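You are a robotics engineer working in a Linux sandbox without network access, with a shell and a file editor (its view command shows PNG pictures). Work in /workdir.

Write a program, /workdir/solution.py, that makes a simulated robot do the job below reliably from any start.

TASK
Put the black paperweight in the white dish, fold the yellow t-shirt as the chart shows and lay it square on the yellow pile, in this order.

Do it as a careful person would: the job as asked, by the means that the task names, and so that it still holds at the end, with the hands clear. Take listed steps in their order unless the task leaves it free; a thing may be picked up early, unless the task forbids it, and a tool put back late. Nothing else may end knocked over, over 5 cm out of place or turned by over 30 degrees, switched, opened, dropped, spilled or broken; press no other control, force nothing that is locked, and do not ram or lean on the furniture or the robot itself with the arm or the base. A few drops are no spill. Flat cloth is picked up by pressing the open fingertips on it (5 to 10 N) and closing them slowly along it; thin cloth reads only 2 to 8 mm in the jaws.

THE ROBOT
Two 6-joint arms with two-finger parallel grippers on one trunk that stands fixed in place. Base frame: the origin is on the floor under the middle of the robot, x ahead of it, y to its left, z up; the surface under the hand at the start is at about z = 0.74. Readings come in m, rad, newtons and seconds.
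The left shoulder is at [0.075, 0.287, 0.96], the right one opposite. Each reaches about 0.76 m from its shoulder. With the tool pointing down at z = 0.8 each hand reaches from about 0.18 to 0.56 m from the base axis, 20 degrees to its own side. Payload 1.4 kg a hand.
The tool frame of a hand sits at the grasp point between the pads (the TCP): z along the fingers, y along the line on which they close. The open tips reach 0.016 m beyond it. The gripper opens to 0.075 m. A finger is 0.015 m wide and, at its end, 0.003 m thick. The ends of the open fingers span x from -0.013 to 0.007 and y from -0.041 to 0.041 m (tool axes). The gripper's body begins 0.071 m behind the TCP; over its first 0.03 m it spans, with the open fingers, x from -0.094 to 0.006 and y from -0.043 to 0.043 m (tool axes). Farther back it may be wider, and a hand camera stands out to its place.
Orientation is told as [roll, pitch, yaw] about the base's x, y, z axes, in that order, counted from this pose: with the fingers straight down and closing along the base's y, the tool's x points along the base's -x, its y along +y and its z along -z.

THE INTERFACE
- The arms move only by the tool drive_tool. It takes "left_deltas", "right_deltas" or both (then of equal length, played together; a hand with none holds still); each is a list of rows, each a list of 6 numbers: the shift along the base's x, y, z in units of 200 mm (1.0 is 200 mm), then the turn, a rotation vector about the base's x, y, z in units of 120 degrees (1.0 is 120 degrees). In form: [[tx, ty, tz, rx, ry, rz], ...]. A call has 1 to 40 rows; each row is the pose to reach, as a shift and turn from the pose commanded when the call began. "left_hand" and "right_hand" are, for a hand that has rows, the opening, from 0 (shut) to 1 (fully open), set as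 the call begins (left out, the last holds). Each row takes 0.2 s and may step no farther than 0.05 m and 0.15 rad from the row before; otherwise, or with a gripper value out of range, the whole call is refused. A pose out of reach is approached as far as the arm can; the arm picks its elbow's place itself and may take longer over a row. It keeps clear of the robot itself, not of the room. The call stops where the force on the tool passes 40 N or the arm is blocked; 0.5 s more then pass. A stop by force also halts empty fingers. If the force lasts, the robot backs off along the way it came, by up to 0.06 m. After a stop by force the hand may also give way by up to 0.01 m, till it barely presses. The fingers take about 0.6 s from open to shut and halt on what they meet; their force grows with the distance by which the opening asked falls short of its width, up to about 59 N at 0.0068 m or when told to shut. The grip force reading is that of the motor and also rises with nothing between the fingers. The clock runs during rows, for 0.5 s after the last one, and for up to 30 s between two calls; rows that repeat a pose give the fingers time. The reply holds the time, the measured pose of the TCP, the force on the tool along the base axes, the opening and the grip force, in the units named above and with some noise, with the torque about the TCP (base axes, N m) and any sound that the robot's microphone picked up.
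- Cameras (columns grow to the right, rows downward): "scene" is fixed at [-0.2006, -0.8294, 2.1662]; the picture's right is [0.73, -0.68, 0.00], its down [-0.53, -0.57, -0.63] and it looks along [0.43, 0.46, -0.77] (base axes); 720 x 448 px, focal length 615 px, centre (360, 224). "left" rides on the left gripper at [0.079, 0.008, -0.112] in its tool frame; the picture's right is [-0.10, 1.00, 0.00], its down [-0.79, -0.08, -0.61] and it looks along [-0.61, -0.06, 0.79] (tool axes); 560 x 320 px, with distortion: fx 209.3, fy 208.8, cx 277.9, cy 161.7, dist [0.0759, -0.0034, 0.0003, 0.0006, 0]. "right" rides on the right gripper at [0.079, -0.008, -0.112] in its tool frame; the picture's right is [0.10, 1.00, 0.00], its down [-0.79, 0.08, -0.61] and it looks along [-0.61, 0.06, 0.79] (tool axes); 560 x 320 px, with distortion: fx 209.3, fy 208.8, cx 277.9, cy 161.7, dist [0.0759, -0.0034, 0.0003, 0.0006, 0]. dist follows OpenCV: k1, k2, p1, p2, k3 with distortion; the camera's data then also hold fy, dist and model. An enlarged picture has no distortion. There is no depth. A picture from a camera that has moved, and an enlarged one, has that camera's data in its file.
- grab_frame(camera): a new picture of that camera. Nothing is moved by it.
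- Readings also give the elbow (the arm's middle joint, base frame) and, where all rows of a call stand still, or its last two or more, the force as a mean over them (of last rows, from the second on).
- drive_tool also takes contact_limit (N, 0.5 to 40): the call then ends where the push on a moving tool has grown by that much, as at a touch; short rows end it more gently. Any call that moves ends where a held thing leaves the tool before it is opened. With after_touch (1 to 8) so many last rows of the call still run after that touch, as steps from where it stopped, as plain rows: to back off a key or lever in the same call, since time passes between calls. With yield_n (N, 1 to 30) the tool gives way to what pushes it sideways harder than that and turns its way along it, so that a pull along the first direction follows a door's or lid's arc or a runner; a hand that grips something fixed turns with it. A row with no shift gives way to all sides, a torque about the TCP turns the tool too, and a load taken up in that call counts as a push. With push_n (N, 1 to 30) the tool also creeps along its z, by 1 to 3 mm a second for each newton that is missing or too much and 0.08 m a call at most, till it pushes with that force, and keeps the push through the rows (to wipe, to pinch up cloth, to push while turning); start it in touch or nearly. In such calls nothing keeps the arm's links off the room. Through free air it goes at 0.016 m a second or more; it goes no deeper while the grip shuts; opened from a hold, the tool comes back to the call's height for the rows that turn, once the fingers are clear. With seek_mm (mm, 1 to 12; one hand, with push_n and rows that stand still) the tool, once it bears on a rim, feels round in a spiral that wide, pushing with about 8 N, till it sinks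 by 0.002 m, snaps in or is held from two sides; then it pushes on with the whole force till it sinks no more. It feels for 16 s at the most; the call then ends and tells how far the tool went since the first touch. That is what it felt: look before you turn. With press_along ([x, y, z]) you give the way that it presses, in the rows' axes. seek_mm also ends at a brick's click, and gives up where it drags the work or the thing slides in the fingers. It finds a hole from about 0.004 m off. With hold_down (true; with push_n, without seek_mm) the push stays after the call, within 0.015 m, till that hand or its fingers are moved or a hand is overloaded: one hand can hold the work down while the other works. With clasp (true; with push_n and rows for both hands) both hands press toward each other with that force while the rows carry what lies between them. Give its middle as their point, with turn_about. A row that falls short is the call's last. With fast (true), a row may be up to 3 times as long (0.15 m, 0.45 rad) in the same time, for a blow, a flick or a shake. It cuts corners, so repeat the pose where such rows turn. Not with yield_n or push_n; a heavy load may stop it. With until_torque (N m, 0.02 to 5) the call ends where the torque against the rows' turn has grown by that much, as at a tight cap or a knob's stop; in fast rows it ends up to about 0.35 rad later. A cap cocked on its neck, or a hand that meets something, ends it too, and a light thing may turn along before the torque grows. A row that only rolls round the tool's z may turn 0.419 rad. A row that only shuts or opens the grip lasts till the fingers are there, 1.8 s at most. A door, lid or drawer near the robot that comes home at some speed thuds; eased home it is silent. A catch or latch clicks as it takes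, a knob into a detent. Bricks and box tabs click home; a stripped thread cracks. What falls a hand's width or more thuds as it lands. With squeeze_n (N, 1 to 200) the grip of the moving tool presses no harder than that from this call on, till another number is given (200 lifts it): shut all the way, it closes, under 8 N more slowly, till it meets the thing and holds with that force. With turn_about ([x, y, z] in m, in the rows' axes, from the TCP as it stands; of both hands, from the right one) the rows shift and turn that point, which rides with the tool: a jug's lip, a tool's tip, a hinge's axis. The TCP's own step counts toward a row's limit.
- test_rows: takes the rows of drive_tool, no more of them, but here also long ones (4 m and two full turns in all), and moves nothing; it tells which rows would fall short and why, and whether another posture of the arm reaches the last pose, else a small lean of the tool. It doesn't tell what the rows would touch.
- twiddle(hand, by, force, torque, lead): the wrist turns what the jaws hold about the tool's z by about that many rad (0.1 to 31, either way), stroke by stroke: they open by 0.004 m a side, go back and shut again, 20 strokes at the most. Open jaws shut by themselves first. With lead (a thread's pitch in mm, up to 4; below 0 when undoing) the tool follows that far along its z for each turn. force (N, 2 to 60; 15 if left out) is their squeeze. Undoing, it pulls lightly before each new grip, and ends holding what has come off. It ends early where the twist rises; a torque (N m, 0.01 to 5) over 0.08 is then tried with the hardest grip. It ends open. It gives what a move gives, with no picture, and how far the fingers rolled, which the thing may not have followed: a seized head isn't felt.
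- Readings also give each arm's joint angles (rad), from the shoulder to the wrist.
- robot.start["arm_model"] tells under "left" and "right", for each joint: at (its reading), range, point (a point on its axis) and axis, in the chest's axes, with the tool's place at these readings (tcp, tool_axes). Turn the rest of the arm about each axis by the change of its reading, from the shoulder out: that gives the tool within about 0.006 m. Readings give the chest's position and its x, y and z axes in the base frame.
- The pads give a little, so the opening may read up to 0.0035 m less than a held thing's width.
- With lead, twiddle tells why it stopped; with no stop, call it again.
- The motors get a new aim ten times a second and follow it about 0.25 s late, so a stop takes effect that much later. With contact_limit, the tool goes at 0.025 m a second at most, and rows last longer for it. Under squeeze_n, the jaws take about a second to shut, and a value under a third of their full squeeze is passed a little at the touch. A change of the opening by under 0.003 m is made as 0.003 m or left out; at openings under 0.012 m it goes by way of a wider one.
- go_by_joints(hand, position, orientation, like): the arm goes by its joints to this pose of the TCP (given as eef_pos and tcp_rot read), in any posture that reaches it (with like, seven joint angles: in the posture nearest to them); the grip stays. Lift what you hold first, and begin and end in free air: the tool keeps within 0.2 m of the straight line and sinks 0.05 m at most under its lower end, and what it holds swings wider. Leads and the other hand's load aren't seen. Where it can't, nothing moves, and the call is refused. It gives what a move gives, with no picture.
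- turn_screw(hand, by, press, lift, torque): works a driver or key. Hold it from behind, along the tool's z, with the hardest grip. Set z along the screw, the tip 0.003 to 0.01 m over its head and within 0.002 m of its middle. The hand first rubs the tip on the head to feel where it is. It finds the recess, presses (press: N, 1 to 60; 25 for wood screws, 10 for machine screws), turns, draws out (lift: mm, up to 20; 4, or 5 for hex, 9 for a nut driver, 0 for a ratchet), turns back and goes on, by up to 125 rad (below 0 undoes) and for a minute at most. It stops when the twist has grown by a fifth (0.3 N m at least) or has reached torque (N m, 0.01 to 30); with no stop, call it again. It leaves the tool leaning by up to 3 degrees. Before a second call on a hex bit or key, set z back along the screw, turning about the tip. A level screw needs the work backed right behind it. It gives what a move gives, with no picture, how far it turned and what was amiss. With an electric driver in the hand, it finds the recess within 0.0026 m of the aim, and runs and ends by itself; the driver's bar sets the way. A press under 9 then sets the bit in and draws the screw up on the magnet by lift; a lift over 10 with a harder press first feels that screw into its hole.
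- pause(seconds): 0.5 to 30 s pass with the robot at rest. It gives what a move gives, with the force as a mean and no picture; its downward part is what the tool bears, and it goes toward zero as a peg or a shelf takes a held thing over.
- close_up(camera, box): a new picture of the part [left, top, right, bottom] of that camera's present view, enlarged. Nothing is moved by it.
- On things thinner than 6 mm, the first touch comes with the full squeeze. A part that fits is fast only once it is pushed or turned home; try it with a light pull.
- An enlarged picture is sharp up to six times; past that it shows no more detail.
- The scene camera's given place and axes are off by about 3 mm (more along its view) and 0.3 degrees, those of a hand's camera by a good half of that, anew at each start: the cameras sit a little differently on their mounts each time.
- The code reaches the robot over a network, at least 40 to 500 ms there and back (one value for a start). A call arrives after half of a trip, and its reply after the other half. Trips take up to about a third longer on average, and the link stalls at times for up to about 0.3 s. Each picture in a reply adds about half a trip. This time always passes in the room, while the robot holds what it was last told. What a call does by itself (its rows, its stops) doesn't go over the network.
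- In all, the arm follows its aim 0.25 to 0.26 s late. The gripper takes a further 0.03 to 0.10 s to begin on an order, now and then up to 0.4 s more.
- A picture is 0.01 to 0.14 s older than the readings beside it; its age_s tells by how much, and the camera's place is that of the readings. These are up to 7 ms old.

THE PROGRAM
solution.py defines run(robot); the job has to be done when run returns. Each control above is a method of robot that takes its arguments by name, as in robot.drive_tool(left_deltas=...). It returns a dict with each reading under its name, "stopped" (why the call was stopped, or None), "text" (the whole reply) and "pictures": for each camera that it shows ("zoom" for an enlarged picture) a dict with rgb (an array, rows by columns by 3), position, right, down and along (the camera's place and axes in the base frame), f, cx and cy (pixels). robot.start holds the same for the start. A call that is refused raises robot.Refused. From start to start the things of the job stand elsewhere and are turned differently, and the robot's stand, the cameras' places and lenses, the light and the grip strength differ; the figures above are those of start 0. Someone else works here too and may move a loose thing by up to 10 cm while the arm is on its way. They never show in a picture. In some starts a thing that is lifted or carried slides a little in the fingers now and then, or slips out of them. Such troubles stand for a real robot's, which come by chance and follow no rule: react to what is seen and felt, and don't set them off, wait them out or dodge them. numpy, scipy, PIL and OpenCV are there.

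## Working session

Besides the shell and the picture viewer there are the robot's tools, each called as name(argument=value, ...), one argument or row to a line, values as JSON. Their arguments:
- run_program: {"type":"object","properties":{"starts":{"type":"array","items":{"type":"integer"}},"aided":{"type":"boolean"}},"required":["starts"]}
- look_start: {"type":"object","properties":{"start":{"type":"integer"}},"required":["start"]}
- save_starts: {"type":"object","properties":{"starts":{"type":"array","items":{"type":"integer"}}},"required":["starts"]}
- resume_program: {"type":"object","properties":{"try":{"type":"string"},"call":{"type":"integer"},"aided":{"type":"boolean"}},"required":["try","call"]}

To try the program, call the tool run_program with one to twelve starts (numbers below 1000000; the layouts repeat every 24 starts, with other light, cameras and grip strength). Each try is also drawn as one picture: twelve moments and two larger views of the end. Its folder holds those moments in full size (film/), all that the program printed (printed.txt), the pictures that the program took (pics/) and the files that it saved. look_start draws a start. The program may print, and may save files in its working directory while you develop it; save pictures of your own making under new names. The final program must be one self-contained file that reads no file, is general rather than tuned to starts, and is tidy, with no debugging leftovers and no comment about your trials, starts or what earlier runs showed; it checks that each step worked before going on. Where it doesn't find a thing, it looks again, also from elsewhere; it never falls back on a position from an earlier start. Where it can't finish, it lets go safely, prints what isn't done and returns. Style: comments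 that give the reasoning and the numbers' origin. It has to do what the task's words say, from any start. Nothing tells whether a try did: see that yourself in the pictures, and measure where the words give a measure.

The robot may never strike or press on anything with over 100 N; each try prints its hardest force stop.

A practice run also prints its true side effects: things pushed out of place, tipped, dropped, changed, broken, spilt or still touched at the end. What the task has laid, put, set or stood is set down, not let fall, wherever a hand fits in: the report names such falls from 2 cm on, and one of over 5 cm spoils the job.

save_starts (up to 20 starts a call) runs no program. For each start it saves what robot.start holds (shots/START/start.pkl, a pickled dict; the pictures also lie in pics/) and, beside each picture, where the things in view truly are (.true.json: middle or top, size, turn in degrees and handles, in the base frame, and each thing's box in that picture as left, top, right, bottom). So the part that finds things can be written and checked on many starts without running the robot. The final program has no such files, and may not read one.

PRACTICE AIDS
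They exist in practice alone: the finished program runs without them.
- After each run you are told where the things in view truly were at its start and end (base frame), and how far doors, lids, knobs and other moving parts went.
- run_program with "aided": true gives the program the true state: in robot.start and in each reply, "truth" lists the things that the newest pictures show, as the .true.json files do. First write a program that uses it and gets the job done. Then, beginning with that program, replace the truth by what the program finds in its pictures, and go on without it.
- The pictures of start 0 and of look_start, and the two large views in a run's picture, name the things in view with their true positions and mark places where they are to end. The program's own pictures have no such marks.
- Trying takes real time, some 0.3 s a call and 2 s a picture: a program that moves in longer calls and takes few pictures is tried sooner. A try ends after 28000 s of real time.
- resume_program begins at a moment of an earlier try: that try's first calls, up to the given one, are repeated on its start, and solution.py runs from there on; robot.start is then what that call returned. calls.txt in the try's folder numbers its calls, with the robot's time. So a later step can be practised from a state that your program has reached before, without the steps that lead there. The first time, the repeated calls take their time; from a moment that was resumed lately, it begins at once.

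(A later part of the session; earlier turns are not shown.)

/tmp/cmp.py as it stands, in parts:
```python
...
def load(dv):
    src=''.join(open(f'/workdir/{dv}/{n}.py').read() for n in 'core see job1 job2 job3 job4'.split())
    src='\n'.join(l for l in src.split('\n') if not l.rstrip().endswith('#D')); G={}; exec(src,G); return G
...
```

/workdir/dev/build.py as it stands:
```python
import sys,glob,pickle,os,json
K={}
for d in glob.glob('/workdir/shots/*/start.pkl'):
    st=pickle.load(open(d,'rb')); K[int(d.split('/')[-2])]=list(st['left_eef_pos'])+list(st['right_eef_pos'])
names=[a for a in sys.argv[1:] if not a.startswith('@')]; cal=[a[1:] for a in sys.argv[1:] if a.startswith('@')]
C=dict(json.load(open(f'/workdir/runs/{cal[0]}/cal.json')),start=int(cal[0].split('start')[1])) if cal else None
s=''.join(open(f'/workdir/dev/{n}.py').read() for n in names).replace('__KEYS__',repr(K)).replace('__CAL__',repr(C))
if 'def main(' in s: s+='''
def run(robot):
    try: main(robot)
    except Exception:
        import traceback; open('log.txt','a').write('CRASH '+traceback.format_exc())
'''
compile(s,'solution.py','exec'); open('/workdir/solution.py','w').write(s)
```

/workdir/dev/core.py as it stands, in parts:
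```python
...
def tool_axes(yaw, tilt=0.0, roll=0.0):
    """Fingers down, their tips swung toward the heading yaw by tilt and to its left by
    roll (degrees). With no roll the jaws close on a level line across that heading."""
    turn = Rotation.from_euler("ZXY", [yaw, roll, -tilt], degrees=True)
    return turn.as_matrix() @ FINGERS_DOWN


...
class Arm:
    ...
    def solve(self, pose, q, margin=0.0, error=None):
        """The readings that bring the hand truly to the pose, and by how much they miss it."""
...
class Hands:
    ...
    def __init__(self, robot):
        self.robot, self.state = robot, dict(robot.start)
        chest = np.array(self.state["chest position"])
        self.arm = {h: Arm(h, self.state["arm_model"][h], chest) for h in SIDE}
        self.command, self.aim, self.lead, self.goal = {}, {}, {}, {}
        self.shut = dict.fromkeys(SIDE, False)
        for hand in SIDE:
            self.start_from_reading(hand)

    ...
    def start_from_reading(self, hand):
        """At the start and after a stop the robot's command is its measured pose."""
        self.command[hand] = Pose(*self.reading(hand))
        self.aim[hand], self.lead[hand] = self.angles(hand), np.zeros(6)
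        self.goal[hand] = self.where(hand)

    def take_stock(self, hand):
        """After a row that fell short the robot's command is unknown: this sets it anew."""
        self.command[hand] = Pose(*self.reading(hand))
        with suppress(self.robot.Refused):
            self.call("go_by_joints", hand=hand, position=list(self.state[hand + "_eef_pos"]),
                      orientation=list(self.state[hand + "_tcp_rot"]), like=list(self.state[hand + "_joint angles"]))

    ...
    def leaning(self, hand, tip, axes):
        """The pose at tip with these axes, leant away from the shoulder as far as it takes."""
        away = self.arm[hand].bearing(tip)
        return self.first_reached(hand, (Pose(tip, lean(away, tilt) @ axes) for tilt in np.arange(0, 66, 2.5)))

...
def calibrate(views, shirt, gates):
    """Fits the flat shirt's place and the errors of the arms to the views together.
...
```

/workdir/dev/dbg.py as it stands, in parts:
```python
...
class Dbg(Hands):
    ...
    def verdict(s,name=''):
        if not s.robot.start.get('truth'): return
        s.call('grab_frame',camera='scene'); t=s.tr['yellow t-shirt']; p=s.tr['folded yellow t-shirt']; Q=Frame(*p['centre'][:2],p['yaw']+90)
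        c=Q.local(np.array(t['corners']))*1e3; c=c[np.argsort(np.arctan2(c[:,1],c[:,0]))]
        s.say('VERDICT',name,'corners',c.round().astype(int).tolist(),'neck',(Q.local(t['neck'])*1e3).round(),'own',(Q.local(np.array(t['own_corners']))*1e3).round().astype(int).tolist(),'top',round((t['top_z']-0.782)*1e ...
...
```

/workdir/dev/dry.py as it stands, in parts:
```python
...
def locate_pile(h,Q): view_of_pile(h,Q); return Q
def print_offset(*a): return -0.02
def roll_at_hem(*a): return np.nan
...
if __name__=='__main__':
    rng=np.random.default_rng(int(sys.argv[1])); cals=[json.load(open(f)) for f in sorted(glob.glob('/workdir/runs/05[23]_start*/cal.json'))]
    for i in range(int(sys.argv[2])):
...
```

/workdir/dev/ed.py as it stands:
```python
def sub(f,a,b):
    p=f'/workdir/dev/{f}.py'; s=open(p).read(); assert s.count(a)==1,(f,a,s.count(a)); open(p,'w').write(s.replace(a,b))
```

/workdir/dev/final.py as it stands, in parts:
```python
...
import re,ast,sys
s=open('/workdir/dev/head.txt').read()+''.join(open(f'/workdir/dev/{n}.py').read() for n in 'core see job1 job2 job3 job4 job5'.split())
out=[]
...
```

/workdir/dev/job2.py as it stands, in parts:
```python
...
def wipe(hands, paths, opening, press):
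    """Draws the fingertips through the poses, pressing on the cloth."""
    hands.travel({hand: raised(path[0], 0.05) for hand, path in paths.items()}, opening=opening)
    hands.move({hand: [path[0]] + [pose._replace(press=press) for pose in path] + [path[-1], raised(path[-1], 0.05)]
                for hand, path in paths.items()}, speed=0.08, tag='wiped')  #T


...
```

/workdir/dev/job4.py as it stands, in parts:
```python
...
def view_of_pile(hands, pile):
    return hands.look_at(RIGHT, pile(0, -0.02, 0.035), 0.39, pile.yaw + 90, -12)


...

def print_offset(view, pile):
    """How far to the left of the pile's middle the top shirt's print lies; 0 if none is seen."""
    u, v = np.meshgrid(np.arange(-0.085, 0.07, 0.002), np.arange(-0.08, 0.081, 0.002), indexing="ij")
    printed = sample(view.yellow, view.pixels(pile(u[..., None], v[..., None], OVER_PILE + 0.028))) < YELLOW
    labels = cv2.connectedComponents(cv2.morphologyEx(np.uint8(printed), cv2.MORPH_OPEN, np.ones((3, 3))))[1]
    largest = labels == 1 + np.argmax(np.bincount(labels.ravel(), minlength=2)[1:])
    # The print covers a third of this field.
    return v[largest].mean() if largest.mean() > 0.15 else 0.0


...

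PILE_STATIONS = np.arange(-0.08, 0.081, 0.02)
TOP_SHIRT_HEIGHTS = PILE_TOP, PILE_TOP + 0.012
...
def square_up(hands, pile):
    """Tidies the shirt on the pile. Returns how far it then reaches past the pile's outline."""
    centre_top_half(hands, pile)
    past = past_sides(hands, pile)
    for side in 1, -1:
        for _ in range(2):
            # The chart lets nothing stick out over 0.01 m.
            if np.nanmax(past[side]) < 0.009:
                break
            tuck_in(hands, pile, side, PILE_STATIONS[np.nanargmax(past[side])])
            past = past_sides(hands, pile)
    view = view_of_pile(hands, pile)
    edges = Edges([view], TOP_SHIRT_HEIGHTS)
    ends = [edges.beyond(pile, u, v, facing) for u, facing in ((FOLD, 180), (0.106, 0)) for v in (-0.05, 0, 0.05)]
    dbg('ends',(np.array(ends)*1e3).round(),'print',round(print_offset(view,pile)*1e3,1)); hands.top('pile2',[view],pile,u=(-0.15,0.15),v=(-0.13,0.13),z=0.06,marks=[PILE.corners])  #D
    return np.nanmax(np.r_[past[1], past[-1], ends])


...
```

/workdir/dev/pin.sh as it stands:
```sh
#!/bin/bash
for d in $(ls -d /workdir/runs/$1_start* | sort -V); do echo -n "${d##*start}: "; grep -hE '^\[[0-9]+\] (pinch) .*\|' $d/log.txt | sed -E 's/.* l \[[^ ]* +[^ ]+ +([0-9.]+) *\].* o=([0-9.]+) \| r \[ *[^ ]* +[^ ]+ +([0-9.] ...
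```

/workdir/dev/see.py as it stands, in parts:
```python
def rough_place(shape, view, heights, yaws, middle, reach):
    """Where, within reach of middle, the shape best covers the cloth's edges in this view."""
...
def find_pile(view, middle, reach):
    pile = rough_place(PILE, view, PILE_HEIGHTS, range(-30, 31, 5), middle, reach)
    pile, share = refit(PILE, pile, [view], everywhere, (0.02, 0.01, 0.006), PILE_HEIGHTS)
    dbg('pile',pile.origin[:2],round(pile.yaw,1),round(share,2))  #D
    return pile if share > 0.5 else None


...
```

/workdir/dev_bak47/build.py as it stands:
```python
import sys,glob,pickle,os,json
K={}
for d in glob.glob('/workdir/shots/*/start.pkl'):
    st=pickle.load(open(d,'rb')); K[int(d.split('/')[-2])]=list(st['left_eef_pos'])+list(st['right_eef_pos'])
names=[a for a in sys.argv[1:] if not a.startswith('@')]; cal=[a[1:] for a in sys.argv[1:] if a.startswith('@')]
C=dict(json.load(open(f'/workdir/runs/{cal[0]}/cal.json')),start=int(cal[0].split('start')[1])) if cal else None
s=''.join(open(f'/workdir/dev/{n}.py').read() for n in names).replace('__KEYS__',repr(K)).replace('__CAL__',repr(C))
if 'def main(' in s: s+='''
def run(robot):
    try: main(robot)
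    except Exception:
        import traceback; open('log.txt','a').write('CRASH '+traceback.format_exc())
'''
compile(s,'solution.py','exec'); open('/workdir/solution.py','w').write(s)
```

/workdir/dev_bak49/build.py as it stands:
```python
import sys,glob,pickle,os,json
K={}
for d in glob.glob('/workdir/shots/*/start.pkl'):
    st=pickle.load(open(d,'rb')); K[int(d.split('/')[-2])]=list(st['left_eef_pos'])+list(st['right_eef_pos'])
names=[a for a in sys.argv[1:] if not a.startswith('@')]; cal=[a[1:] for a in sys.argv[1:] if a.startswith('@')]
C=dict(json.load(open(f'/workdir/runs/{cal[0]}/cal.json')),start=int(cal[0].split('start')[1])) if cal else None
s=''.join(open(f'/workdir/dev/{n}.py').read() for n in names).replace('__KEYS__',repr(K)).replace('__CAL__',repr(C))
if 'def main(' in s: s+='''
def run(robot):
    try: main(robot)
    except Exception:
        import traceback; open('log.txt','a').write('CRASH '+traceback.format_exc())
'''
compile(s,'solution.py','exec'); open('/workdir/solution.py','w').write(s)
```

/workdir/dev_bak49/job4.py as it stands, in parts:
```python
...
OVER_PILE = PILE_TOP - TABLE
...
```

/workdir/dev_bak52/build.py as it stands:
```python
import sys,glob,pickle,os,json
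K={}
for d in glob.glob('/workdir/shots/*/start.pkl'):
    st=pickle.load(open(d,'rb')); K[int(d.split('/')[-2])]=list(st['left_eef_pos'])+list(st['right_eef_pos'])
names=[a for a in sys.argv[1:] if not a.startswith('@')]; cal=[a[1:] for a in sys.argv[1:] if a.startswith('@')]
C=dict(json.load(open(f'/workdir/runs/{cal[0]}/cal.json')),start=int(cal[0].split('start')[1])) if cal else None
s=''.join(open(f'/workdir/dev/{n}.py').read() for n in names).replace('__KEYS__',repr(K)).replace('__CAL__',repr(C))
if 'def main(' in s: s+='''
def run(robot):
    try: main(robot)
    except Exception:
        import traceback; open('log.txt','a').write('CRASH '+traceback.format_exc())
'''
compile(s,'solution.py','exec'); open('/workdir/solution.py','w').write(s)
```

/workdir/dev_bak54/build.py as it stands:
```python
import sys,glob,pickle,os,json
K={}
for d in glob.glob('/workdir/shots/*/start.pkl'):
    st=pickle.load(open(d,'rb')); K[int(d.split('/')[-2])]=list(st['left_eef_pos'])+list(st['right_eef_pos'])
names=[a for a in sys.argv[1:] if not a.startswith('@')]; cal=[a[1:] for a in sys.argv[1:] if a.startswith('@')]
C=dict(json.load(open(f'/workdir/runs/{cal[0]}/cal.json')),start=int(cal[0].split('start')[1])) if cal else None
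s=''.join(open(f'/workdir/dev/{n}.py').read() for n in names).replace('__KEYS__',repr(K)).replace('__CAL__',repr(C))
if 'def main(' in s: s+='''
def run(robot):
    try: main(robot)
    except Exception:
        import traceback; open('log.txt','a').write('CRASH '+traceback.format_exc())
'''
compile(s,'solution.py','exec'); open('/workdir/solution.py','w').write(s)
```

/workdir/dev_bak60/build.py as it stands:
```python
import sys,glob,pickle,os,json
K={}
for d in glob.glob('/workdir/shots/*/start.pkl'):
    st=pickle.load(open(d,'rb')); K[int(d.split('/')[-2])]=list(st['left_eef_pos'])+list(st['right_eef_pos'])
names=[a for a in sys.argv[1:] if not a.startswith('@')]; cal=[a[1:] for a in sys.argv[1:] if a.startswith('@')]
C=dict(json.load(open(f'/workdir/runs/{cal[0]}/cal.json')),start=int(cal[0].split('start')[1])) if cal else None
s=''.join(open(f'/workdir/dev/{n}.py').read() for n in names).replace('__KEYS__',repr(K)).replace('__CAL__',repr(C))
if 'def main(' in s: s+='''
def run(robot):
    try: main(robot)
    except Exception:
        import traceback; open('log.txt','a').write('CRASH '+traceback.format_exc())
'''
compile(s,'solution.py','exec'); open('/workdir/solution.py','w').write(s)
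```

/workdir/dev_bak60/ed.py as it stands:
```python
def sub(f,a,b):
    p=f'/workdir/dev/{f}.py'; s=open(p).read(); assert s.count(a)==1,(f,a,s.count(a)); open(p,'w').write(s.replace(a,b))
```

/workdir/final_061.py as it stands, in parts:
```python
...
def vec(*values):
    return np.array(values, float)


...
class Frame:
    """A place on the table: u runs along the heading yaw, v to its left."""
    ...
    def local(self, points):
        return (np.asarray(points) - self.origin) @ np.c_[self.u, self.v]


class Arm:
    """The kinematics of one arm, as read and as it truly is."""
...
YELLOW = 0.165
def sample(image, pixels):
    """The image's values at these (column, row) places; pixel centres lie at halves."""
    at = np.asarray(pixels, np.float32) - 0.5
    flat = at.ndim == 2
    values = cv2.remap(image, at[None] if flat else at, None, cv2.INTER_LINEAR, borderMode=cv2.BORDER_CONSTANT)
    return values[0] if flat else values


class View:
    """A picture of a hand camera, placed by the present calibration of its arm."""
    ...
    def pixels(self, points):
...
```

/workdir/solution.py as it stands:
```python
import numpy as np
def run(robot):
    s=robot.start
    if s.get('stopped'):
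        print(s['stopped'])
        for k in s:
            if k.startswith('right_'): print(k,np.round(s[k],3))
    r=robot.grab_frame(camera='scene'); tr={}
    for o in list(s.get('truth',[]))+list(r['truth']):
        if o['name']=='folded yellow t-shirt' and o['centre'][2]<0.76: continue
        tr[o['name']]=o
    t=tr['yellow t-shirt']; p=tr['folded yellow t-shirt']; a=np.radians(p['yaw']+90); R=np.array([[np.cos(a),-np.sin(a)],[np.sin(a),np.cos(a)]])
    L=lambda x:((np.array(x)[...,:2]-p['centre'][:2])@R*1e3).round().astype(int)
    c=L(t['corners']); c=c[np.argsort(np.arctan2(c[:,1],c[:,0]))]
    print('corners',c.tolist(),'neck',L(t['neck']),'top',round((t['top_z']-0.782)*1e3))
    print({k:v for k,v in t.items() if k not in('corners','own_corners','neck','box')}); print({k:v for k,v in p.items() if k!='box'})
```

resume_program(
  try="061_start14",
  call=157,
  aided=true,
)

```text
start 14: the program ran to its end; ended at 315 s after 1 calls; force stops 0; side effects: none; picture: runs/065_start14/film.png
truly, at the start (base frame, m): black paperweight middle [0.297, -0.35, 0.794], turned -83.0 degrees; tee dish top [0.536, -0.282, 0.744], turned -56.0 degrees; yellow t-shirt middle [0.411, 0.107, 0.742], its own corners (two of the hem, then the upper outer ends) [[0.177, -0.056, 0.742], [0.183, 0.277, 0.742], [0.53, 0.357, 0.743], [0.521, -0.148, 0.743]], the middle of its top edge [0.614, 0.103, 0.742], 100% lying open; folded yellow t-shirt middle [0.315, -0.351, 0.771], turned -81.0 degrees; folded yellow t-shirt middle [0.314, -0.342, 0.75], turned -84.0 degrees; white dish middle [0.536, -0.282, 0.748], turned -56.0 degrees
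truly, at the end (base frame, m): black paperweight middle [0.534, -0.285, 0.756], turned -69.0 degrees; tee dish top [0.536, -0.282, 0.744], turned -56.0 degrees; yellow t-shirt middle [0.317, -0.352, 0.797], its own corners (two of the hem, then the upper outer ends) [[0.377, -0.29, 0.786], [0.381, -0.388, 0.79], [0.363, -0.304, 0.802], [0.397, -0.358, 0.797]], the middle of its top edge [0.434, -0.343, 0.777], 28% lying open; folded yellow t-shirt middle [0.315, -0.351, 0.771], turned -81.0 degrees; folded yellow t-shirt middle [0.314, -0.342, 0.75], turned -84.0 degrees; cup divider middle [0.299, 0.53, 0.778], turned -90.0 degrees; cup divider middle [0.259, 0.53, 0.778], turned -90.0 degrees; cup divider middle [0.339, 0.53, 0.778], turned -90.0 degrees; divider block middle [0.3, 0.53, 0.75], turned -90.0 degrees; blank panel middle [0.46, 0.59, 0.818], turned -90.0 degrees; white dish middle [0.536, -0.282, 0.748], turned -56.0 degrees; split cup middle [0.3, 0.645, 0.764], turned -98.0 degrees; panel rest middle [0.46, 0.59, 0.757], turned -90.0 degrees
corners [[-100, -80], [107, -98], [117, 85], [-97, 78]] neck [119 -11] top 40
{'name': 'yellow t-shirt', 'centre': [0.317, -0.352, 0.797], 'top_z': 0.822, 'lies_open': 0.28}
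{'name': 'folded yellow t-shirt', 'centre': [0.315, -0.351, 0.771], 'size': [0.189, 0.229, 0.021], 'yaw': -81.0, 'tilt': 0, 'foot_top_z': [0.761, 0.782]}
```

```bash
cd /workdir; cp final_061.py solution.py; grep -hE "pinch|OWN|carry|VERDICT|twist" runs/060_start106/log.txt | tail -12 | cut -c1-260; cat > /tmp/len.py <<'E'
import glob,re,json,pickle,numpy as np
src=''.join(open(f'/workdir/dev/{n}.py').read() for n in 'core see job1 job2 job3 job4'.split())
src='\n'.join(l for l in src.split('\n') if not l.rstrip().endswith('#D')); exec(src)
def pc(view,pile,h):
    u, v = np.meshgrid(np.arange(-0.1, 0.085, 0.002), np.arange(-0.08, 0.081, 0.002), indexing="ij")
    printed = sample(view.yellow, view.pixels(pile(u[..., None], v[..., None], h))) < YELLOW
    labels = cv2.connectedComponents(cv2.morphologyEx(np.uint8(printed), cv2.MORPH_OPEN, np.ones((3, 3))))[1]
    L = labels == 1 + np.argmax(np.bincount(labels.ravel(), minlength=2)[1:])
    return np.array([u[L].mean(),v[L].mean()])*1e3
for d in sorted(glob.glob('/workdir/runs/060_start*')+glob.glob('/workdir/runs/05[34]_start*')):
    t=open(d+'/log.txt').read(); cal=json.load(open(d+'/cal.json'))
    if 'laid' not in cal: continue
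    own=re.findall(r'OWN\s+(\d+) (\[\[.*\]\])',t); V=re.findall(r'VERDICT (\w*) corners (\[\[.*?\]\]) neck \[\s*(-?\d+)\.\s+(-?\d+)',t)
    if len(own)<3 or not V: continue
    o=[eval(x[1])[2] for x in own[-3:]]; hang=int(own[-2][0])-o[1][2]; c=np.array(eval(V[0][1])); fold=c[c[:,0]<0,0].mean()
    pin=re.findall(r'pinch .*o=([\d.]+) \|.*o=([\d.]+)',t)[-1]; e=re.findall(r'carry .*e=\[(.*?)\].*\|.*e=\[(.*?)\]',t)[-1]
    n0=int(re.findall(r'MARK spun call (\d+)',t)[0]); n1=int(re.findall(r'MARK laid call (\d+)',t)[0])
    fs=sorted(glob.glob(d+'/*_right.pkl')); f0=[f for f in fs if int(f.split('/')[-1][:3])<=n0][-1]; f1=[f for f in fs if int(f.split('/')[-1][:3])>n1][0]
    pile=Frame(*cal['laid']); P=[]
    for f,h in (f0,0.042),(f1,0.07):
        p=pickle.load(open(f,'rb')); arm=Arm('right',p['model'],vec(0,0,0.96)); arm.error=p['error']; P.append(pc(View(p['pic'],arm,p['q'],p['tcp'],p['tool']),pile,h))
    T=p['truth']['folded yellow t-shirt']; perr=Frame(*T['centre'][:2],T['yaw']+90).local(pile.origin)*1e3
    print(d[-12:].replace('start',''),pile.origin[:2].round(2),'perr',perr.round(),'hang',hang,'last',o[2][0],'neck',V[0][2],V[0][3],'fold',round(fold),'o',*pin,'e',e[0].split()[0],e[1].split()[0],'print',P[0].round(),P[1].round())
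E
python3 /tmp/len.py
```

```text
[71] pinch  t=147 w=655 l [0.528 0.327 0.743] e=[-9  5  2] 1d F=[ 1  1 10] o=4.0
[99] pinch  t=207 w=1074 l [0.273 0.131 0.747] e=[-7  0 -1] 2d F=[-4  1 11] o=3.6 | r [0.272 0.024 0.746] e=[-7  0 -1] 2d F=[-4 -3  9] o=3.3
[127] pinch  t=280 w=1591 l [0.434 0.088 0.752] e=[12  0  5] 3d F=[4 1 7] o=5.9 | r [ 0.439 -0.035  0.748] e=[12  4  2] 3d F=[3 2 6] o=5.6
[138] pinch  t=305 w=1712 l [0.404 0.089 0.751] e=[14  0  3] 3d F=[4 0 7] o=5.9 | r [ 0.409 -0.033  0.749] e=[10  3  2] 2d F=[3 1 5] o=5.6
[139] carry  t=309 w=1768 l [0.341 0.091 1.   ] e=[1 0 1] 1d F=[ 0  0 -2] o=5.9 | r [ 0.346 -0.038  0.995] e=[1 1 0] 1d F=[-1  0 -1] o=5.9
OWN  258 [[-38, 44, 86], [-37, -47, 82], [8, -9, 51]] v 64 -89
[141] carry  t=313 w=1810 l [ 0.496 -0.225  1.006] e=[-3 -3  7] 1d F=[-2  1  1] o=5.6 | r [ 0.499 -0.35   0.984] e=[ -3   2 -11] 2d F=[-2  2  0] o=5.6
OWN  255 [[-7, 54, 78], [-27, -47, 66], [29, 5, 52]] v 81 -91
[143] carry  t=319 w=1854 l [ 0.287 -0.231  0.814] e=[ 9 -3  4] 2d F=[ 4 -3  2] o=5.3 | r [ 0.299 -0.356  0.81 ] e=[2 3 0] 1d F=[2 0 0] o=5.3
OWN  72 [[165, 40, 48], [147, -65, 43], [189, -6, 43]] v 85 -94
VERDICT laid corners [[-92, -73], [107, -88], [108, 91], [-94, 82]] neck [111.   1.] own [[86, 44], [68, -61], [65, 45], [50, -2]] top 39
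VERDICT end corners [[-92, -73], [107, -88], [108, 91], [-94, 82]] neck [111.   1.] own [[86, 44], [68, -61], [65, 45], [50, -2]] top 39
/053_48 [ 0.41 -0.26] perr [-1. -6.] hang 197 last 180 neck 102 -13 fold -108 o 6.2 6.6 e 5 3 print [-26.   1.] [-21.  -6.]
/053_49 [ 0.32 -0.25] perr [1. 0.] hang 200 last 174 neck 99 -19 fold -111 o 6.1 6.6 e 5 3 print [-24.   1.] [-15. -13.]
/053_50 [ 0.31 -0.28] perr [-1. -4.] hang 205 last 180 neck 103 -21 fold -106 o 6.9 6.9 e 7 2 print [-25.   1.] [-12. -13.]
/053_51 [ 0.35 -0.29] perr [-6. -6.] hang 200 last 182 neck 100 -8 fold -108 o 6.6 6.8 e 8 3 print [-26.   1.] [-16.  -2.]
/053_52 [ 0.35 -0.3 ] perr [-1. -7.] hang 203 last 192 neck 110 -7 fold -106 o 6.6 6.6 e 7 4 print [-25.   1.] [-6. -1.]
/053_53 [ 0.4  -0.26] perr [-2.  1.] hang 190 last 184 neck 103 -18 fold -104 o 8.1 6.2 e 5 3 print [-26.   1.] [-15. -15.]
/053_54 [ 0.35 -0.27] perr [-2. -3.] hang 202 last 183 neck 101 -15 fold -110 o 6.3 6.0 e 4 2 print [-25.   1.] [-20. -12.]
/053_55 [ 0.32 -0.3 ] perr [-3.  1.] hang 199 last 184 neck 104 -18 fold -106 o 6.8 9.4 e 7 1 print [-25.   1.] [-14.  -9.]
/053_56 [ 0.41 -0.29] perr [-3. -6.] hang 197 last 184 neck 101 -21 fold -108 o 6.6 6.9 e 7 2 print [-26.   1.] [-18. -11.]
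/053_57 [ 0.35 -0.32] perr [-3. -3.] hang 196 last 185 neck 106 -8 fold -102 o 6.4 6.7 e 4 4 print [-25.   1.] [-10.  -2.]
/053_58 [ 0.37 -0.29] perr [1. 4.] hang 202 last 178 neck 107 -18 fold -97 o 6.7 6.3 e 10 5 print [-26.   1.] [-6. -4.]
/053_59 [ 0.31 -0.3 ] perr [-3.  2.] hang 206 last 189 neck 109 -3 fold -104 o 5.6 6.6 e 9 2 print [-24.   1.] [-14. -11.]
/054_72 [ 0.41 -0.26] perr [-1. -5.] hang 202 last 180 neck 102 -13 fold -108 o 6.2 6.0 e 8 0 print [-25.   1.] [-21.  -8.]
/054_73 [ 0.32 -0.26] perr [ 2. -2.] hang 202 last 181 neck 100 5 fold -108 o 6.6 6.9 e 6 1 print [-24.   1.] [-12.  -1.]
/054_74 [ 0.31 -0.28] perr [-3. -7.] hang 202 last 177 neck 93 -35 fold -114 o 6.5 6.7 e 5 -4 print [-23.   1.] [-18. -21.]
/054_75 [ 0.36 -0.29] perr [-3. -5.] hang 204 last 190 neck 109 -1 fold -108 o 6.5 5.7 e 6 1 print [-25.   1.] [-15.   3.]
/054_76 [ 0.36 -0.3 ] perr [ 5. -5.] hang 200 last 184 neck 114 -9 fold -94 o 7.2 6.6 e 6 3 print [-25.   1.] [-2. -6.]
/054_77 [ 0.4  -0.26] perr [-6.  1.] hang 203 last 196 neck 111 0 fold -106 o 6.4 6.2 e 7 1 print [-26.   1.] [-11.   0.]
/054_78 [ 0.36 -0.27] perr [-0. -3.] hang 208 last 195 neck 111 -7 fold -106 o 5.7 6.2 e 4 2 print [-26.   1.] [-4. -3.]
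/054_79 [ 0.32 -0.3 ] perr [ 2. -0.] hang 204 last 188 neck 109 3 fold -106 o 6.8 6.8 e 5 2 print [-26.   1.] [-19.  -1.]
/054_80 [ 0.42 -0.29] perr [ 0. -5.] hang 196 last 188 neck 109 6 fold -100 o 6.9 5.7 e 6 1 print [-26.   1.] [-11.   5.]
/054_81 [ 0.36 -0.32] perr [ 0. -3.] hang 198 last 189 neck 117 7 fold -95 o 6.1 6.8 e 6 11 print [-25.   2.] [ 0. -3.]
/054_82 [ 0.37 -0.29] perr [1. 5.] hang 198 last 178 neck 104 -2 fold -100 o 7.5 6.6 e 12 4 print [-25.   1.] [-6.  0.]
/054_83 [ 0.31 -0.3 ] perr [-2.  2.] hang 202 last 185 neck 104 -9 fold -106 o 6.8 6.6 e 8 0 print [-24.   1.] [-13. -11.]
060_100 [ 0.35 -0.3 ] perr [ 1. -5.] hang 201 last 178 neck 99 -4 fold -110 o 7.6 7.6 e 4 4 print [-26.   0.] [-17.   1.]
060_101 [ 0.4  -0.26] perr [-4.  1.] hang 199 last 178 neck 98 20 fold -108 o 8.2 6.3 e 8 2 print [-26.   1.] [-19.   9.]
060_102 [ 0.36 -0.27] perr [ 1. -2.] hang 198 last 180 neck 102 -8 fold -104 o 6.3 6.9 e 4 3 print [-25.   1.] [-13.  -7.]
060_103 [ 0.32 -0.3 ] perr [-3. -1.] hang 194 last 175 neck 98 9 fold -106 o 8.0 5.9 e 10 3 print [-25.   1.] [-16.   5.]
060_104 [ 0.42 -0.29] perr [ 1. -5.] hang 198 last 181 neck 107 -7 fold -98 o 5.7 6.4 e 11 1 print [-26.   1.] [-10.  -2.]
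060_105 [ 0.35 -0.32] perr [-0. -2.] hang 198 last 185 neck 107 6 fold -102 o 6.1 6.7 e 6 2 print [-25.   1.] [-12.   4.]
060_106 [ 0.37 -0.29] perr [-1.  4.] hang 203 last 189 neck 111 1 fold -93 o 5.9 5.6 e 9 2 print [-25.   1.] [-2.  2.]
060_107 [ 0.31 -0.3 ] perr [-2.  2.] hang 204 last 185 neck 105 9 fold -106 o 6.7 6.4 e 8 0 print [-24.   1.] [-8.  7.]
/060_96 [ 0.41 -0.26] perr [ 0. -5.] hang 202 last 183 neck 106 -2 fold -104 o 6.6 7.4 e 9 2 print [-26.   1.] [-15.  -6.]
/060_97 [ 0.32 -0.26] perr [ 1. -4.] hang 198 last 164 neck 88 15 fold -110 o 7.6 6.3 e 8 0 print [-23.   1.] [-23.   6.]
/060_98 [ 0.31 -0.28] perr [-1. -4.] hang 203 last 177 neck 99 -9 fold -106 o 6.6 7.5 e 9 -1 print [-23.   1.] [-14. -11.]
/060_99 [ 0.36 -0.29] perr [-3. -6.] hang 204 last 184 neck 103 4 fold -108 o 7.0 7.4 e 8 3 print [-26.   1.] [-13.   1.]
```

```bash
cd /workdir; cat > dev/t_slide.py <<'E'
def main(robot):
    robot.start.setdefault('arm_model',pickle.loads(MODEL)); robot.start.setdefault('chest position',[0,0,0.96])
    h=Dbg(robot)
    for k in SIDE: h.take_stock(k); h.start_from_reading(k)
    h.verdict('start'); p=h.tr['folded yellow t-shirt']; pile=Frame(*p['centre'][:2],p['yaw']+90)
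    for i in range(2):
        t=h.tr['yellow t-shirt']; c=pile.local(np.array(t['corners'])); du=(pile.local(t['neck'])[0]+c[c[:,0]<0,0].mean())/2
        h.say('du',du)
        if abs(du)<0.006: break
        mid=0.01*np.sign(-du)
        places = pile(mid+du*0.85, 0, OVER_PILE + 0.016), pile(mid-du*0.85, 0, OVER_PILE + 0.016)
        wipe(h, {RIGHT: [h.leaning(RIGHT, place, tool_axes(pile.yaw + 70)) for place in places]}, FULL_OPENING, 2)
        h.verdict('nudged'); view=view_of_pile(h,pile); h.top('pile2',[view],pile,u=(-0.17,0.17),v=(-0.15,0.15),z=0.06,marks=[PILE.corners])
    print(open('log.txt').read())
E
cat > dev/mk.py <<'E'
import sys,pickle,subprocess
subprocess.run(['python3','/workdir/dev/build.py','core','see','dbg','job1','job2','job3','job4',sys.argv[1]])
m=pickle.load(open(f'/workdir/shots/{sys.argv[2]}/start.pkl','rb'))['arm_model']
open('/workdir/solution.py','a').write('\nMODEL='+repr(pickle.dumps(m,protocol=2))+'\n')
E
ls shots
```

```text
0
1
10
11
2
24
25
26
27
28
29
3
30
31
32
33
34
35
4
5
6
7
8
9
```

save_starts(
  starts=[14,19,20,22],
)

```text
shots/14: start.pkl, pics/000_scene.true.json, pics/000_right.true.json, pics/000_left.true.json
shots/19: start.pkl, pics/000_scene.true.json, pics/000_right.true.json, pics/000_left.true.json
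shots/20: start.pkl, pics/000_scene.true.json, pics/000_right.true.json, pics/000_left.true.json
shots/22: start.pkl, pics/000_scene.true.json, pics/000_right.true.json, pics/000_left.true.json
```

```bash
cd /workdir; cat > dev/recal.py <<'E'
"""Rebuilds views and calibration of a final-build try from its pictures."""
import glob,json,pickle,sys,numpy as np,cv2
src=''.join(open(f'/workdir/dev/{n}.py').read() for n in 'core see job1 job2 job3 job4'.split())
src='\n'.join(l for l in src.split('\n') if not l.rstrip().endswith('#D')); exec(src)
def load(run,s):
    st=pickle.load(open(f'/workdir/shots/{s}/start.pkl','rb')); arms={h:Arm(h,st['arm_model'][h],np.array(st['chest position'])) for h in SIDE}; M={}
    for h in SIDE:
        p=st['pictures'][h]; tool=Rotation.from_euler('xyz',st[h+'_tcp_rot']).as_matrix()@FINGERS_DOWN
        M[h]=tool.T@(np.array(p['position'])-st[h+'_eef_pos']),tool.T@np.c_[p['right'],p['down'],p['along']]
    def view(f):
        h=f.split('_')[-1][:-4]; c=json.load(open(f[:-3]+'json')); c={k:np.array(v) if isinstance(v,list) else v for k,v in c.items()}; c['rgb']=cv2.imread(f)[...,::-1].copy()
        tool=Rotation.from_matrix(np.c_[c['right'],c['down'],c['along']]@np.linalg.inv(M[h][1])).as_matrix(); tcp=c['position']-tool@M[h][0]
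        q,_=arms[h].solve(Pose(tcp+tool@TIP,tool),arms[h].mid,error=np.zeros(12)); return View(c,arms[h],q,tcp,tool)
    fs=[f for f in sorted(glob.glob(f'/workdir/runs/{run}_start{s}/pics/*.png')) if 'scene' not in f and '/000_' not in f]
    return st,arms,fs,view
if __name__=='__main__':
  for s in sys.argv[2:]:
    st,arms,fs,view=load(sys.argv[1],s); print(s,[f.split('/')[-1][:5] for f in fs])
    V=[view(f) for f in fs[:20]]
    # drive_tool also returns pictures: keep the ones of grab_frame
    V=V[:8]
    S=rough_place(FLAT_SHIRT,V[0],SHIRT_HEIGHTS,range(-20,21,4),(0.3,0.1),0.3); S,c=calibrate(V[:2],S,(0.06,0.04,0.02,0.01))
    for n in 4,6,8: S,c=calibrate(V[:n],S,(0.025,0.01,0.005))
    print(S.origin,S.yaw,c)
    cal=dict(model=st['arm_model'],error={h:arms[h].error.tolist() for h in SIDE},S=[*S.origin[:2],S.yaw])
    for f in fs[-8:]:
        if 'right' in f:
            P=find_pile(view(f),vec(0.35,-0.3),0.2); print(f[-13:],P and (P.origin[:2].round(3),round(P.yaw,1)))
    json.dump(cal,open(f'/workdir/runs/{sys.argv[1]}_start{s}/cal.json','w'))
E
python3 dev/recal.py 061 22 20 14 19
```

```text
22 ['002_l', '003_r', '006_l', '007_r', '009_l', '010_r', '013_l', '014_r', '019_r', '022_r', '024_r', '027_r', '035_r', '044_r', '047_r', '051_l', '055_l', '065_r', '068_r', '070_r', '078_l', '080_l', '084_l', '095_r', '097_r', '099_r', '106_l', '112_l', '115_l', '116_r', '125_l', '126_r', '128_l', '129_r', '136_l', '143_l', '147_r', '163_r', '166_r', '170_r', '173_r']
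[0.19227616 0.13819009 0.74      ] 0.3570923225982582 [246, 201, 255, 303, 212, 255, 208, 228]
129_right.png None
147_right.png (array([ 0.31 , -0.271]), np.float64(6.6))
163_right.png None
166_right.png None
170_right.png None
173_right.png None
20 ['002_l', '003_r', '006_l', '007_r', '010_l', '011_r', '014_l', '015_r', '019_r', '022_r', '025_r', '028_r', '030_r', '033_r', '042_r', '051_r', '054_r', '059_l', '061_l', '065_r', '076_l', '078_l', '086_l', '089_l', '092_l', '102_r', '109_l', '114_l', '117_l', '118_r', '127_l', '128_r', '130_l', '131_r', '138_l', '145_l', '149_r', '161_l', '174_l', '190_r', '192_r', '197_r', '201_r', '204_r']
[0.1715337  0.03952525 0.74      ] 1.3554190151070635 [299, 296, 292, 312, 295, 297, 318, 292]
149_right.png (array([ 0.323, -0.387]), np.float64(2.3))
190_right.png (array([ 0.323, -0.389]), np.float64(-1.3))
192_right.png None
197_right.png None
201_right.png None
204_right.png (array([ 0.323, -0.389]), np.float64(-0.4))
14 ['002_l', '003_r', '006_l', '007_r', '009_l', '010_r', '013_l', '014_r', '018_r', '021_r', '023_r', '025_r', '034_r', '042_r', '045_r', '049_l', '052_l', '063_r', '065_r', '067_r', '070_r', '078_l', '080_l', '084_l', '094_r', '097_r', '099_r', '106_l', '112_l', '114_l', '115_r', '124_l', '125_r', '128_l', '129_r', '136_l', '142_l', '146_r', '163_r', '167_r', '170_r', '174_r', '179_r', '183_r', '186_r']
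[0.17860162 0.11068446 0.74      ] -1.3099603753561668 [269, 217, 258, 280, 250, 163, 174, 246]
146_right.png (array([ 0.315, -0.357]), np.float64(9.0))
163_right.png None
167_right.png None
170_right.png None
174_right.png None
179_right.png None
183_right.png None
186_right.png None
19 ['002_l', '003_r', '006_l', '007_r', '009_l', '010_r', '013_l', '014_r', '018_r', '021_r', '023_r', '025_r', '034_r', '043_r', '046_r', '050_l', '053_l', '064_r', '066_r', '068_r', '071_r', '073_r', '081_l', '083_l', '087_l', '097_r', '099_r', '101_r', '108_l', '114_l', '117_l', '118_r', '127_l', '128_r', '130_l', '131_r', '138_l', '145_l', '154_r']
[0.16725505 0.150272   0.74      ] -0.3551917483197937 [248, 164, 259, 320, 212, 217, 226, 225]
118_right.png None
128_right.png None
131_right.png None
154_right.png (array([ 0.301, -0.258]), np.float64(0.1))
```

```bash
cd /workdir; python3 - <<'E'
import json
for s,p in (22,[0.310,-0.271,6.6]),(20,[0.323,-0.387,2.3]),(14,[0.315,-0.357,9.0]),(19,[0.301,-0.258,0.1]):
    f=f'runs/061_start{s}/cal.json'; c=json.load(open(f)); c['laid']=p; json.dump(c,open(f,'w'))
E
cd dev; cat > /tmp/e3.py <<'E'
from ed import sub
s=open('job4.py').read(); a=s.index('def print_offset'); b=s.index('PILE_STATIONS =')
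open('job4.py','w').write(s[:a]+'''# The middle of the print on a shirt that lies square on the pile.
PRINT = vec(-0.012, 0)


def print_offset(view, pile):
    """How far (u, v) the top shirt's print lies from its place; 0 if none is seen."""
    u, v = np.meshgrid(np.arange(-0.095, 0.08, 0.002), np.arange(-0.08, 0.081, 0.002), indexing="ij")
    printed = sample(view.yellow, view.pixels(pile(u[..., None], v[..., None], OVER_PILE + 0.028))) < YELLOW
    labels = cv2.connectedComponents(cv2.morphologyEx(np.uint8(printed), cv2.MORPH_OPEN, np.ones((3, 3))))[1]
    largest = labels == 1 + np.argmax(np.bincount(labels.ravel(), minlength=2)[1:])
    # The print covers over a quarter of this field.
    return vec(u[largest].mean(), v[largest].mean()) - PRINT if largest.mean() > 0.14 else np.zeros(2)


def centre_top_half(hands, pile):
    """Slides the upper half under the fingertips till its print is in place."""
    for _ in range(2):
        view = view_of_pile(hands, pile)
        offset = print_offset(view, pile)
        dbg('print',offset*1e3); hands.top('pile0',[view],pile,u=(-0.15,0.15),v=(-0.13,0.13),z=0.06,marks=[PILE.corners])  #D
        if (np.abs(offset) < (0.01, 0.008)).all():
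            break
        # It swings about the fold or rolls it, and follows the fingers by about half their way.
        places = [pile(*(0.01, 0) + share * offset, OVER_PILE + 0.016) for share in (1, -0.7)]
        wipe(hands, {RIGHT: [hands.leaning(RIGHT, place, tool_axes(pile.yaw + 70)) for place in places]}, FULL_OPENING, 2)
        hands.verdict('nudged')  #D


'''+s[b:])
sub('job4',"'print',round(print_offset(view,pile)*1e3,1))","'print',print_offset(view,pile)*1e3)")
sub('dry',"def print_offset(*a): return -0.02","def print_offset(*a): return vec(-0.02,-0.02)")
E
PYTHONPATH=. python3 /tmp/e3.py; cat > t_slide.py <<'E'
def main(robot):
    h=Dbg(robot); pile=Frame(*CAL['laid']); h.verdict('start')
    h.say('past',square_up(h,pile)); h.verdict('end')
    print(''.join(l for l in open('log.txt') if 'VERD' in l or 'print' in l or '!!' in l or 'over' in l or 'wiped' in l))
E
cd ..; python3 dev/build.py core see dbg job1 job2 job3 job4 t_slide @061_start22
```

```text
(no output)
```

resume_program(
  try="061_start22",
  call=144,
  aided=true,
)

```text
start 22: the program ran to its end; ended at 335 s after 15 calls; force stops 0; side effects: none; picture: runs/067_start22/film.png
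truly, at the start (base frame, m): black paperweight middle [0.296, -0.266, 0.794], turned -85.0 degrees; tee dish top [0.529, -0.22, 0.744], turned -110.0 degrees; yellow t-shirt middle [0.426, 0.14, 0.742], its own corners (two of the hem, then the upper outer ends) [[0.195, -0.027, 0.742], [0.195, 0.306, 0.742], [0.541, 0.392, 0.743], [0.541, -0.113, 0.743]], the middle of its top edge [0.629, 0.14, 0.742], 100% lying open; folded yellow t-shirt middle [0.314, -0.267, 0.771], turned -84.0 degrees; folded yellow t-shirt middle [0.314, -0.261, 0.75], turned -87.0 degrees; white dish middle [0.529, -0.22, 0.748], turned -110.0 degrees; folding chart middle [0.726, -0.207, 0.873], turned -86.0 degrees
truly, at the end (base frame, m): black paperweight middle [0.528, -0.218, 0.756], turned -83.0 degrees; tee dish top [0.529, -0.22, 0.744], turned -110.0 degrees; yellow t-shirt middle [0.288, -0.269, 0.794], its own corners (two of the hem, then the upper outer ends) [[0.36, -0.219, 0.788], [0.358, -0.34, 0.799], [0.308, -0.204, 0.798], [0.348, -0.283, 0.791]], the middle of its top edge [0.408, -0.253, 0.783], 29% lying open; folded yellow t-shirt middle [0.314, -0.267, 0.771], turned -84.0 degrees; cup divider middle [0.299, 0.58, 0.778], turned -90.0 degrees; cup divider middle [0.259, 0.58, 0.778], turned -90.0 degrees; cup divider middle [0.339, 0.58, 0.778], turned -90.0 degrees; folded yellow t-shirt middle [0.314, -0.261, 0.75], turned -87.0 degrees; divider block middle [0.3, 0.58, 0.75], turned -90.0 degrees; blank panel middle [0.46, 0.64, 0.818], turned -90.0 degrees; panel rest middle [0.46, 0.64, 0.757], turned -90.0 degrees; split cup middle [0.3, 0.695, 0.764], turned -98.0 degrees; white dish middle [0.529, -0.22, 0.748], turned -110.0 degrees
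VERDICT start corners [[-124, -86], [87, -81], [75, 100], [-133, 76]] neck [89.  2.] own [[48, 41], [33, -75], [-1, 62], [27, -21]] top 41
    print [-16.  -1.]
[5] wiped  t=318 w=28 r [ 0.334 -0.265  0.849] e=[3 2 1] 1d F=[ 0  0 -1] o=74.9
VERDICT nudged corners [[-121, -85], [94, -77], [78, 102], [-131, 75]] neck [95.  4.] own [[51, 43], [36, -77], [1, 63], [32, -19]] top 37
    print [-6.  1.]
    over [-3. -2. -1.  1.  4.  6.  7.  9. nan] [-2. -0.  1.  2.  7.  7.  8. -6. -7.]
    ends [  9.  nan  nan  -4. -12.  -8.] print [-7.  2.]
VERDICT end corners [[-121, -85], [94, -77], [78, 102], [-131, 75]] neck [95.  4.] own [[51, 43], [36, -77], [1, 63], [32, -19]] top 37
```

```bash
cd /workdir; python3 dev/build.py core see dbg job1 job2 job3 job4 t_slide @061_start20
```

```text
(no output)
```

resume_program(
  try="061_start20",
  call=169,
  aided=true,
)

```text
start 20: the program ran to its end; ended at 489 s after 23 calls; force stops 0; side effects: none; picture: runs/068_start20/film.png
truly, at the start (base frame, m): black paperweight middle [0.302, -0.385, 0.794], turned -89.0 degrees; tee dish top [0.531, -0.391, 0.744], turned -108.0 degrees; yellow t-shirt middle [0.405, 0.04, 0.742], its own corners (two of the hem, then the upper outer ends) [[0.178, -0.132, 0.742], [0.17, 0.201, 0.742], [0.514, 0.295, 0.743], [0.526, -0.21, 0.743]], the middle of its top edge [0.608, 0.045, 0.742], 100% lying open; folded yellow t-shirt middle [0.32, -0.388, 0.771], turned -88.0 degrees; folded yellow t-shirt middle [0.319, -0.384, 0.75], turned -91.0 degrees; white dish middle [0.531, -0.391, 0.748], turned -108.0 degrees
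truly, at the end (base frame, m): black paperweight middle [0.526, -0.395, 0.756], turned -82.0 degrees; tee dish top [0.531, -0.391, 0.744], turned -108.0 degrees; yellow t-shirt middle [0.33, -0.387, 0.795], its own corners (two of the hem, then the upper outer ends) [[0.429, -0.344, 0.792], [0.394, -0.443, 0.783], [0.389, -0.341, 0.799], [0.392, -0.423, 0.797]], the middle of its top edge [0.441, -0.378, 0.776], 27% lying open; cup divider middle [0.299, 0.48, 0.778], turned -90.0 degrees; cup divider middle [0.259, 0.48, 0.778], turned -90.0 degrees; cup divider middle [0.339, 0.48, 0.778], turned -90.0 degrees; divider block middle [0.3, 0.48, 0.75], turned -90.0 degrees; folded yellow t-shirt middle [0.32, -0.388, 0.771], turned -88.0 degrees; blank panel middle [0.46, 0.54, 0.818], turned -90.0 degrees; folded yellow t-shirt middle [0.319, -0.384, 0.75], turned -91.0 degrees; split cup middle [0.3, 0.595, 0.764], turned -98.0 degrees; panel rest middle [0.46, 0.54, 0.757], turned -90.0 degrees; white dish middle [0.531, -0.391, 0.748], turned -108.0 degrees
VERDICT start corners [[-94, -72], [114, -90], [117, 93], [-86, 80]] neck [121.   7.] own [[111, 42], [72, -58], [71, 46], [71, -34]] top 38
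    print [14.  6.]
[5] wiped  t=450 w=34 r [ 0.327 -0.392  0.848] e=[ 3 -1  0] 1d F=[ 0  0 -1] o=74.5
VERDICT nudged corners [[-95, -73], [114, -90], [118, 88], [-87, 80]] neck [121.   6.] own [[111, 41], [72, -58], [71, 45], [71, -36]] top 38
    print [12.  4.]
[10] wiped  t=460 w=59 r [ 0.329 -0.389  0.847] e=[ 4  1 -1] 1d F=[ 0  1 -1] o=74.5
VERDICT nudged corners [[-95, -73], [114, -90], [118, 87], [-87, 80]] neck [121.   6.] own [[110, 40], [72, -58], [71, 45], [71, -37]] top 38
    over [-2. -2. -1. -1. -0.  0.  1.  1. -2.] [-9. -7. -5. -4. -1.  3.  6.  9. 11.]
VERDICT tucked corners [[-95, -73], [114, -89], [118, 87], [-87, 80]] neck [121.   6.] own [[110, 40], [72, -58], [71, 45], [71, -37]] top 38
    over [-2. -1. -1. -0.  0.  1.  1.  2. -1.] [-10.  -8.  -6.  -5.  -2.   1.   4.   7.   8.]
    ends [-5. -5. -8. 13.  9. 17.] print [12.  4.]
VERDICT end corners [[-95, -73], [114, -89], [118, 87], [-87, 80]] neck [121.   6.] own [[110, 40], [72, -58], [71, 45], [71, -37]] top 38
```

```bash
cd /workdir; python3 dev/build.py core see dbg job1 job2 job3 job4 t_slide @061_start14
```

```text
(no output)
```

resume_program(
  try="061_start14",
  call=157,
  aided=true,
)

```text
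start 14: the program ran to its end; ended at 365 s after 28 calls; force stops 0; side effects: none; picture: runs/069_start14/film.png
truly, at the start (base frame, m): black paperweight middle [0.297, -0.35, 0.794], turned -83.0 degrees; tee dish top [0.536, -0.282, 0.744], turned -56.0 degrees; yellow t-shirt middle [0.411, 0.107, 0.742], its own corners (two of the hem, then the upper outer ends) [[0.177, -0.056, 0.742], [0.183, 0.277, 0.742], [0.53, 0.357, 0.743], [0.521, -0.148, 0.743]], the middle of its top edge [0.614, 0.103, 0.742], 100% lying open; folded yellow t-shirt middle [0.315, -0.351, 0.771], turned -81.0 degrees; folded yellow t-shirt middle [0.314, -0.342, 0.75], turned -84.0 degrees; white dish middle [0.536, -0.282, 0.748], turned -56.0 degrees
truly, at the end (base frame, m): black paperweight middle [0.534, -0.285, 0.756], turned -69.0 degrees; tee dish top [0.536, -0.282, 0.744], turned -56.0 degrees; yellow t-shirt middle [0.317, -0.353, 0.797], its own corners (two of the hem, then the upper outer ends) [[0.377, -0.29, 0.786], [0.381, -0.387, 0.791], [0.362, -0.304, 0.802], [0.395, -0.359, 0.797]], the middle of its top edge [0.433, -0.344, 0.779], 28% lying open; cup divider middle [0.299, 0.53, 0.778], turned -90.0 degrees; cup divider middle [0.259, 0.53, 0.778], turned -90.0 degrees; cup divider middle [0.339, 0.53, 0.778], turned -90.0 degrees; divider block middle [0.3, 0.53, 0.75], turned -90.0 degrees; folded yellow t-shirt middle [0.315, -0.351, 0.771], turned -81.0 degrees; folded yellow t-shirt middle [0.314, -0.342, 0.75], turned -84.0 degrees; blank panel middle [0.46, 0.59, 0.818], turned -90.0 degrees; split cup middle [0.3, 0.645, 0.764], turned -98.0 degrees; panel rest middle [0.46, 0.59, 0.757], turned -90.0 degrees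; white dish middle [0.536, -0.282, 0.748], turned -56.0 degrees
VERDICT start corners [[-100, -80], [107, -98], [117, 85], [-97, 78]] neck [119. -11.] own [[71, 51], [59, -47], [55, 39], [80, -20]] top 40
    print [14. -4.]
[5] wiped  t=326 w=21 r [ 0.317 -0.355  0.848] e=[ 2 -1  0] 1d F=[ 0 -1 -2] o=75.0
VERDICT nudged corners [[-100, -80], [107, -99], [117, 84], [-97, 78]] neck [119. -12.] own [[71, 51], [59, -47], [55, 39], [78, -20]] top 39
    print [13. -4.]
[10] wiped  t=334 w=38 r [ 0.315 -0.354  0.848] e=[0 0 0] 0d F=[ 0 -1 -2] o=75.0
VERDICT nudged corners [[-100, -80], [101, -104], [117, 84], [-98, 78]] neck [118. -12.] own [[71, 51], [59, -47], [54, 39], [77, -20]] top 39
    over [-2. -1. -0. -0.  0.  2.  4.  3.  1.] [-3. -1. -1.  1.  4.  9. 12. 12. 10.]
VERDICT tucked corners [[-100, -80], [109, -96], [117, 84], [-98, 78]] neck [118. -12.] own [[71, 51], [60, -46], [54, 39], [78, -20]] top 39
    over [-2. -2. -1. -1. -0.  2.  3.  3.  1.] [-3. -1. -1.  2.  5.  9. 12. 11.  9.]
VERDICT tucked corners [[-100, -80], [108, -97], [116, 84], [-98, 78]] neck [118. -12.] own [[71, 51], [60, -46], [54, 39], [78, -20]] top 40
    over [-2. -1. -1. -0.  0.  2.  4.  4.  2.] [-3. -1. -1.  1.  4.  8. 11. 11.  9.]
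    ends [-6. -4. nan  7.  8. 17.] print [13. -4.]
VERDICT end corners [[-100, -80], [108, -97], [116, 84], [-98, 78]] neck [118. -12.] own [[71, 51], [60, -46], [54, 39], [78, -20]] top 40
```

```bash
cd /workdir; python3 /tmp/len.py > /tmp/len.txt; python3 - <<'E'
import re,numpy as np
R=[]
for l in open('/tmp/len.txt'):
    x=[float(a) for a in re.findall(r'-?\d+\.?\d*',l.split(' ',1)[1])]; R.append(x)
R=np.array(R); px,py,eu,ev,hang,last,neck,nv,fold,ol,orr,el,er=R[:,:13].T
c=(neck+fold)/2; print('c',c.mean(),c.std())
for name,X in dict(perr=[eu],e=[el,er],both=[eu,el,er],o=[eu,el,er,ol+orr],hang=[eu,el,er,hang],pos=[eu,el,er,px,py],last=[eu,el,er,last],posonly=[px,py]).items():
    A=np.c_[np.array(X).T,np.ones(len(c))]; w=np.linalg.lstsq(A,c,rcond=None)[0]; print(name,w.round(2),(c-A@w).std().round(2))
E
```

```text
c -0.3472222222222222 4.856009227471047
perr [0.61 0.3 ] 4.66
e [ 0.42  1.15 -5.77] 4.06
both [ 0.45  0.46  1.07 -5.37] 3.94
o [ 0.44  0.5   1.1  -1.86 19.03] 3.52
hang [  0.43   0.45   1.17   0.25 -54.86] 3.84
pos [   0.55    0.27    0.52   51.41 -125.54  -56.81] 3.21
last [   0.92    0.86    0.7     0.6  -116.61] 2.03
posonly [  61.8  -154.38  -66.33] 3.68
```

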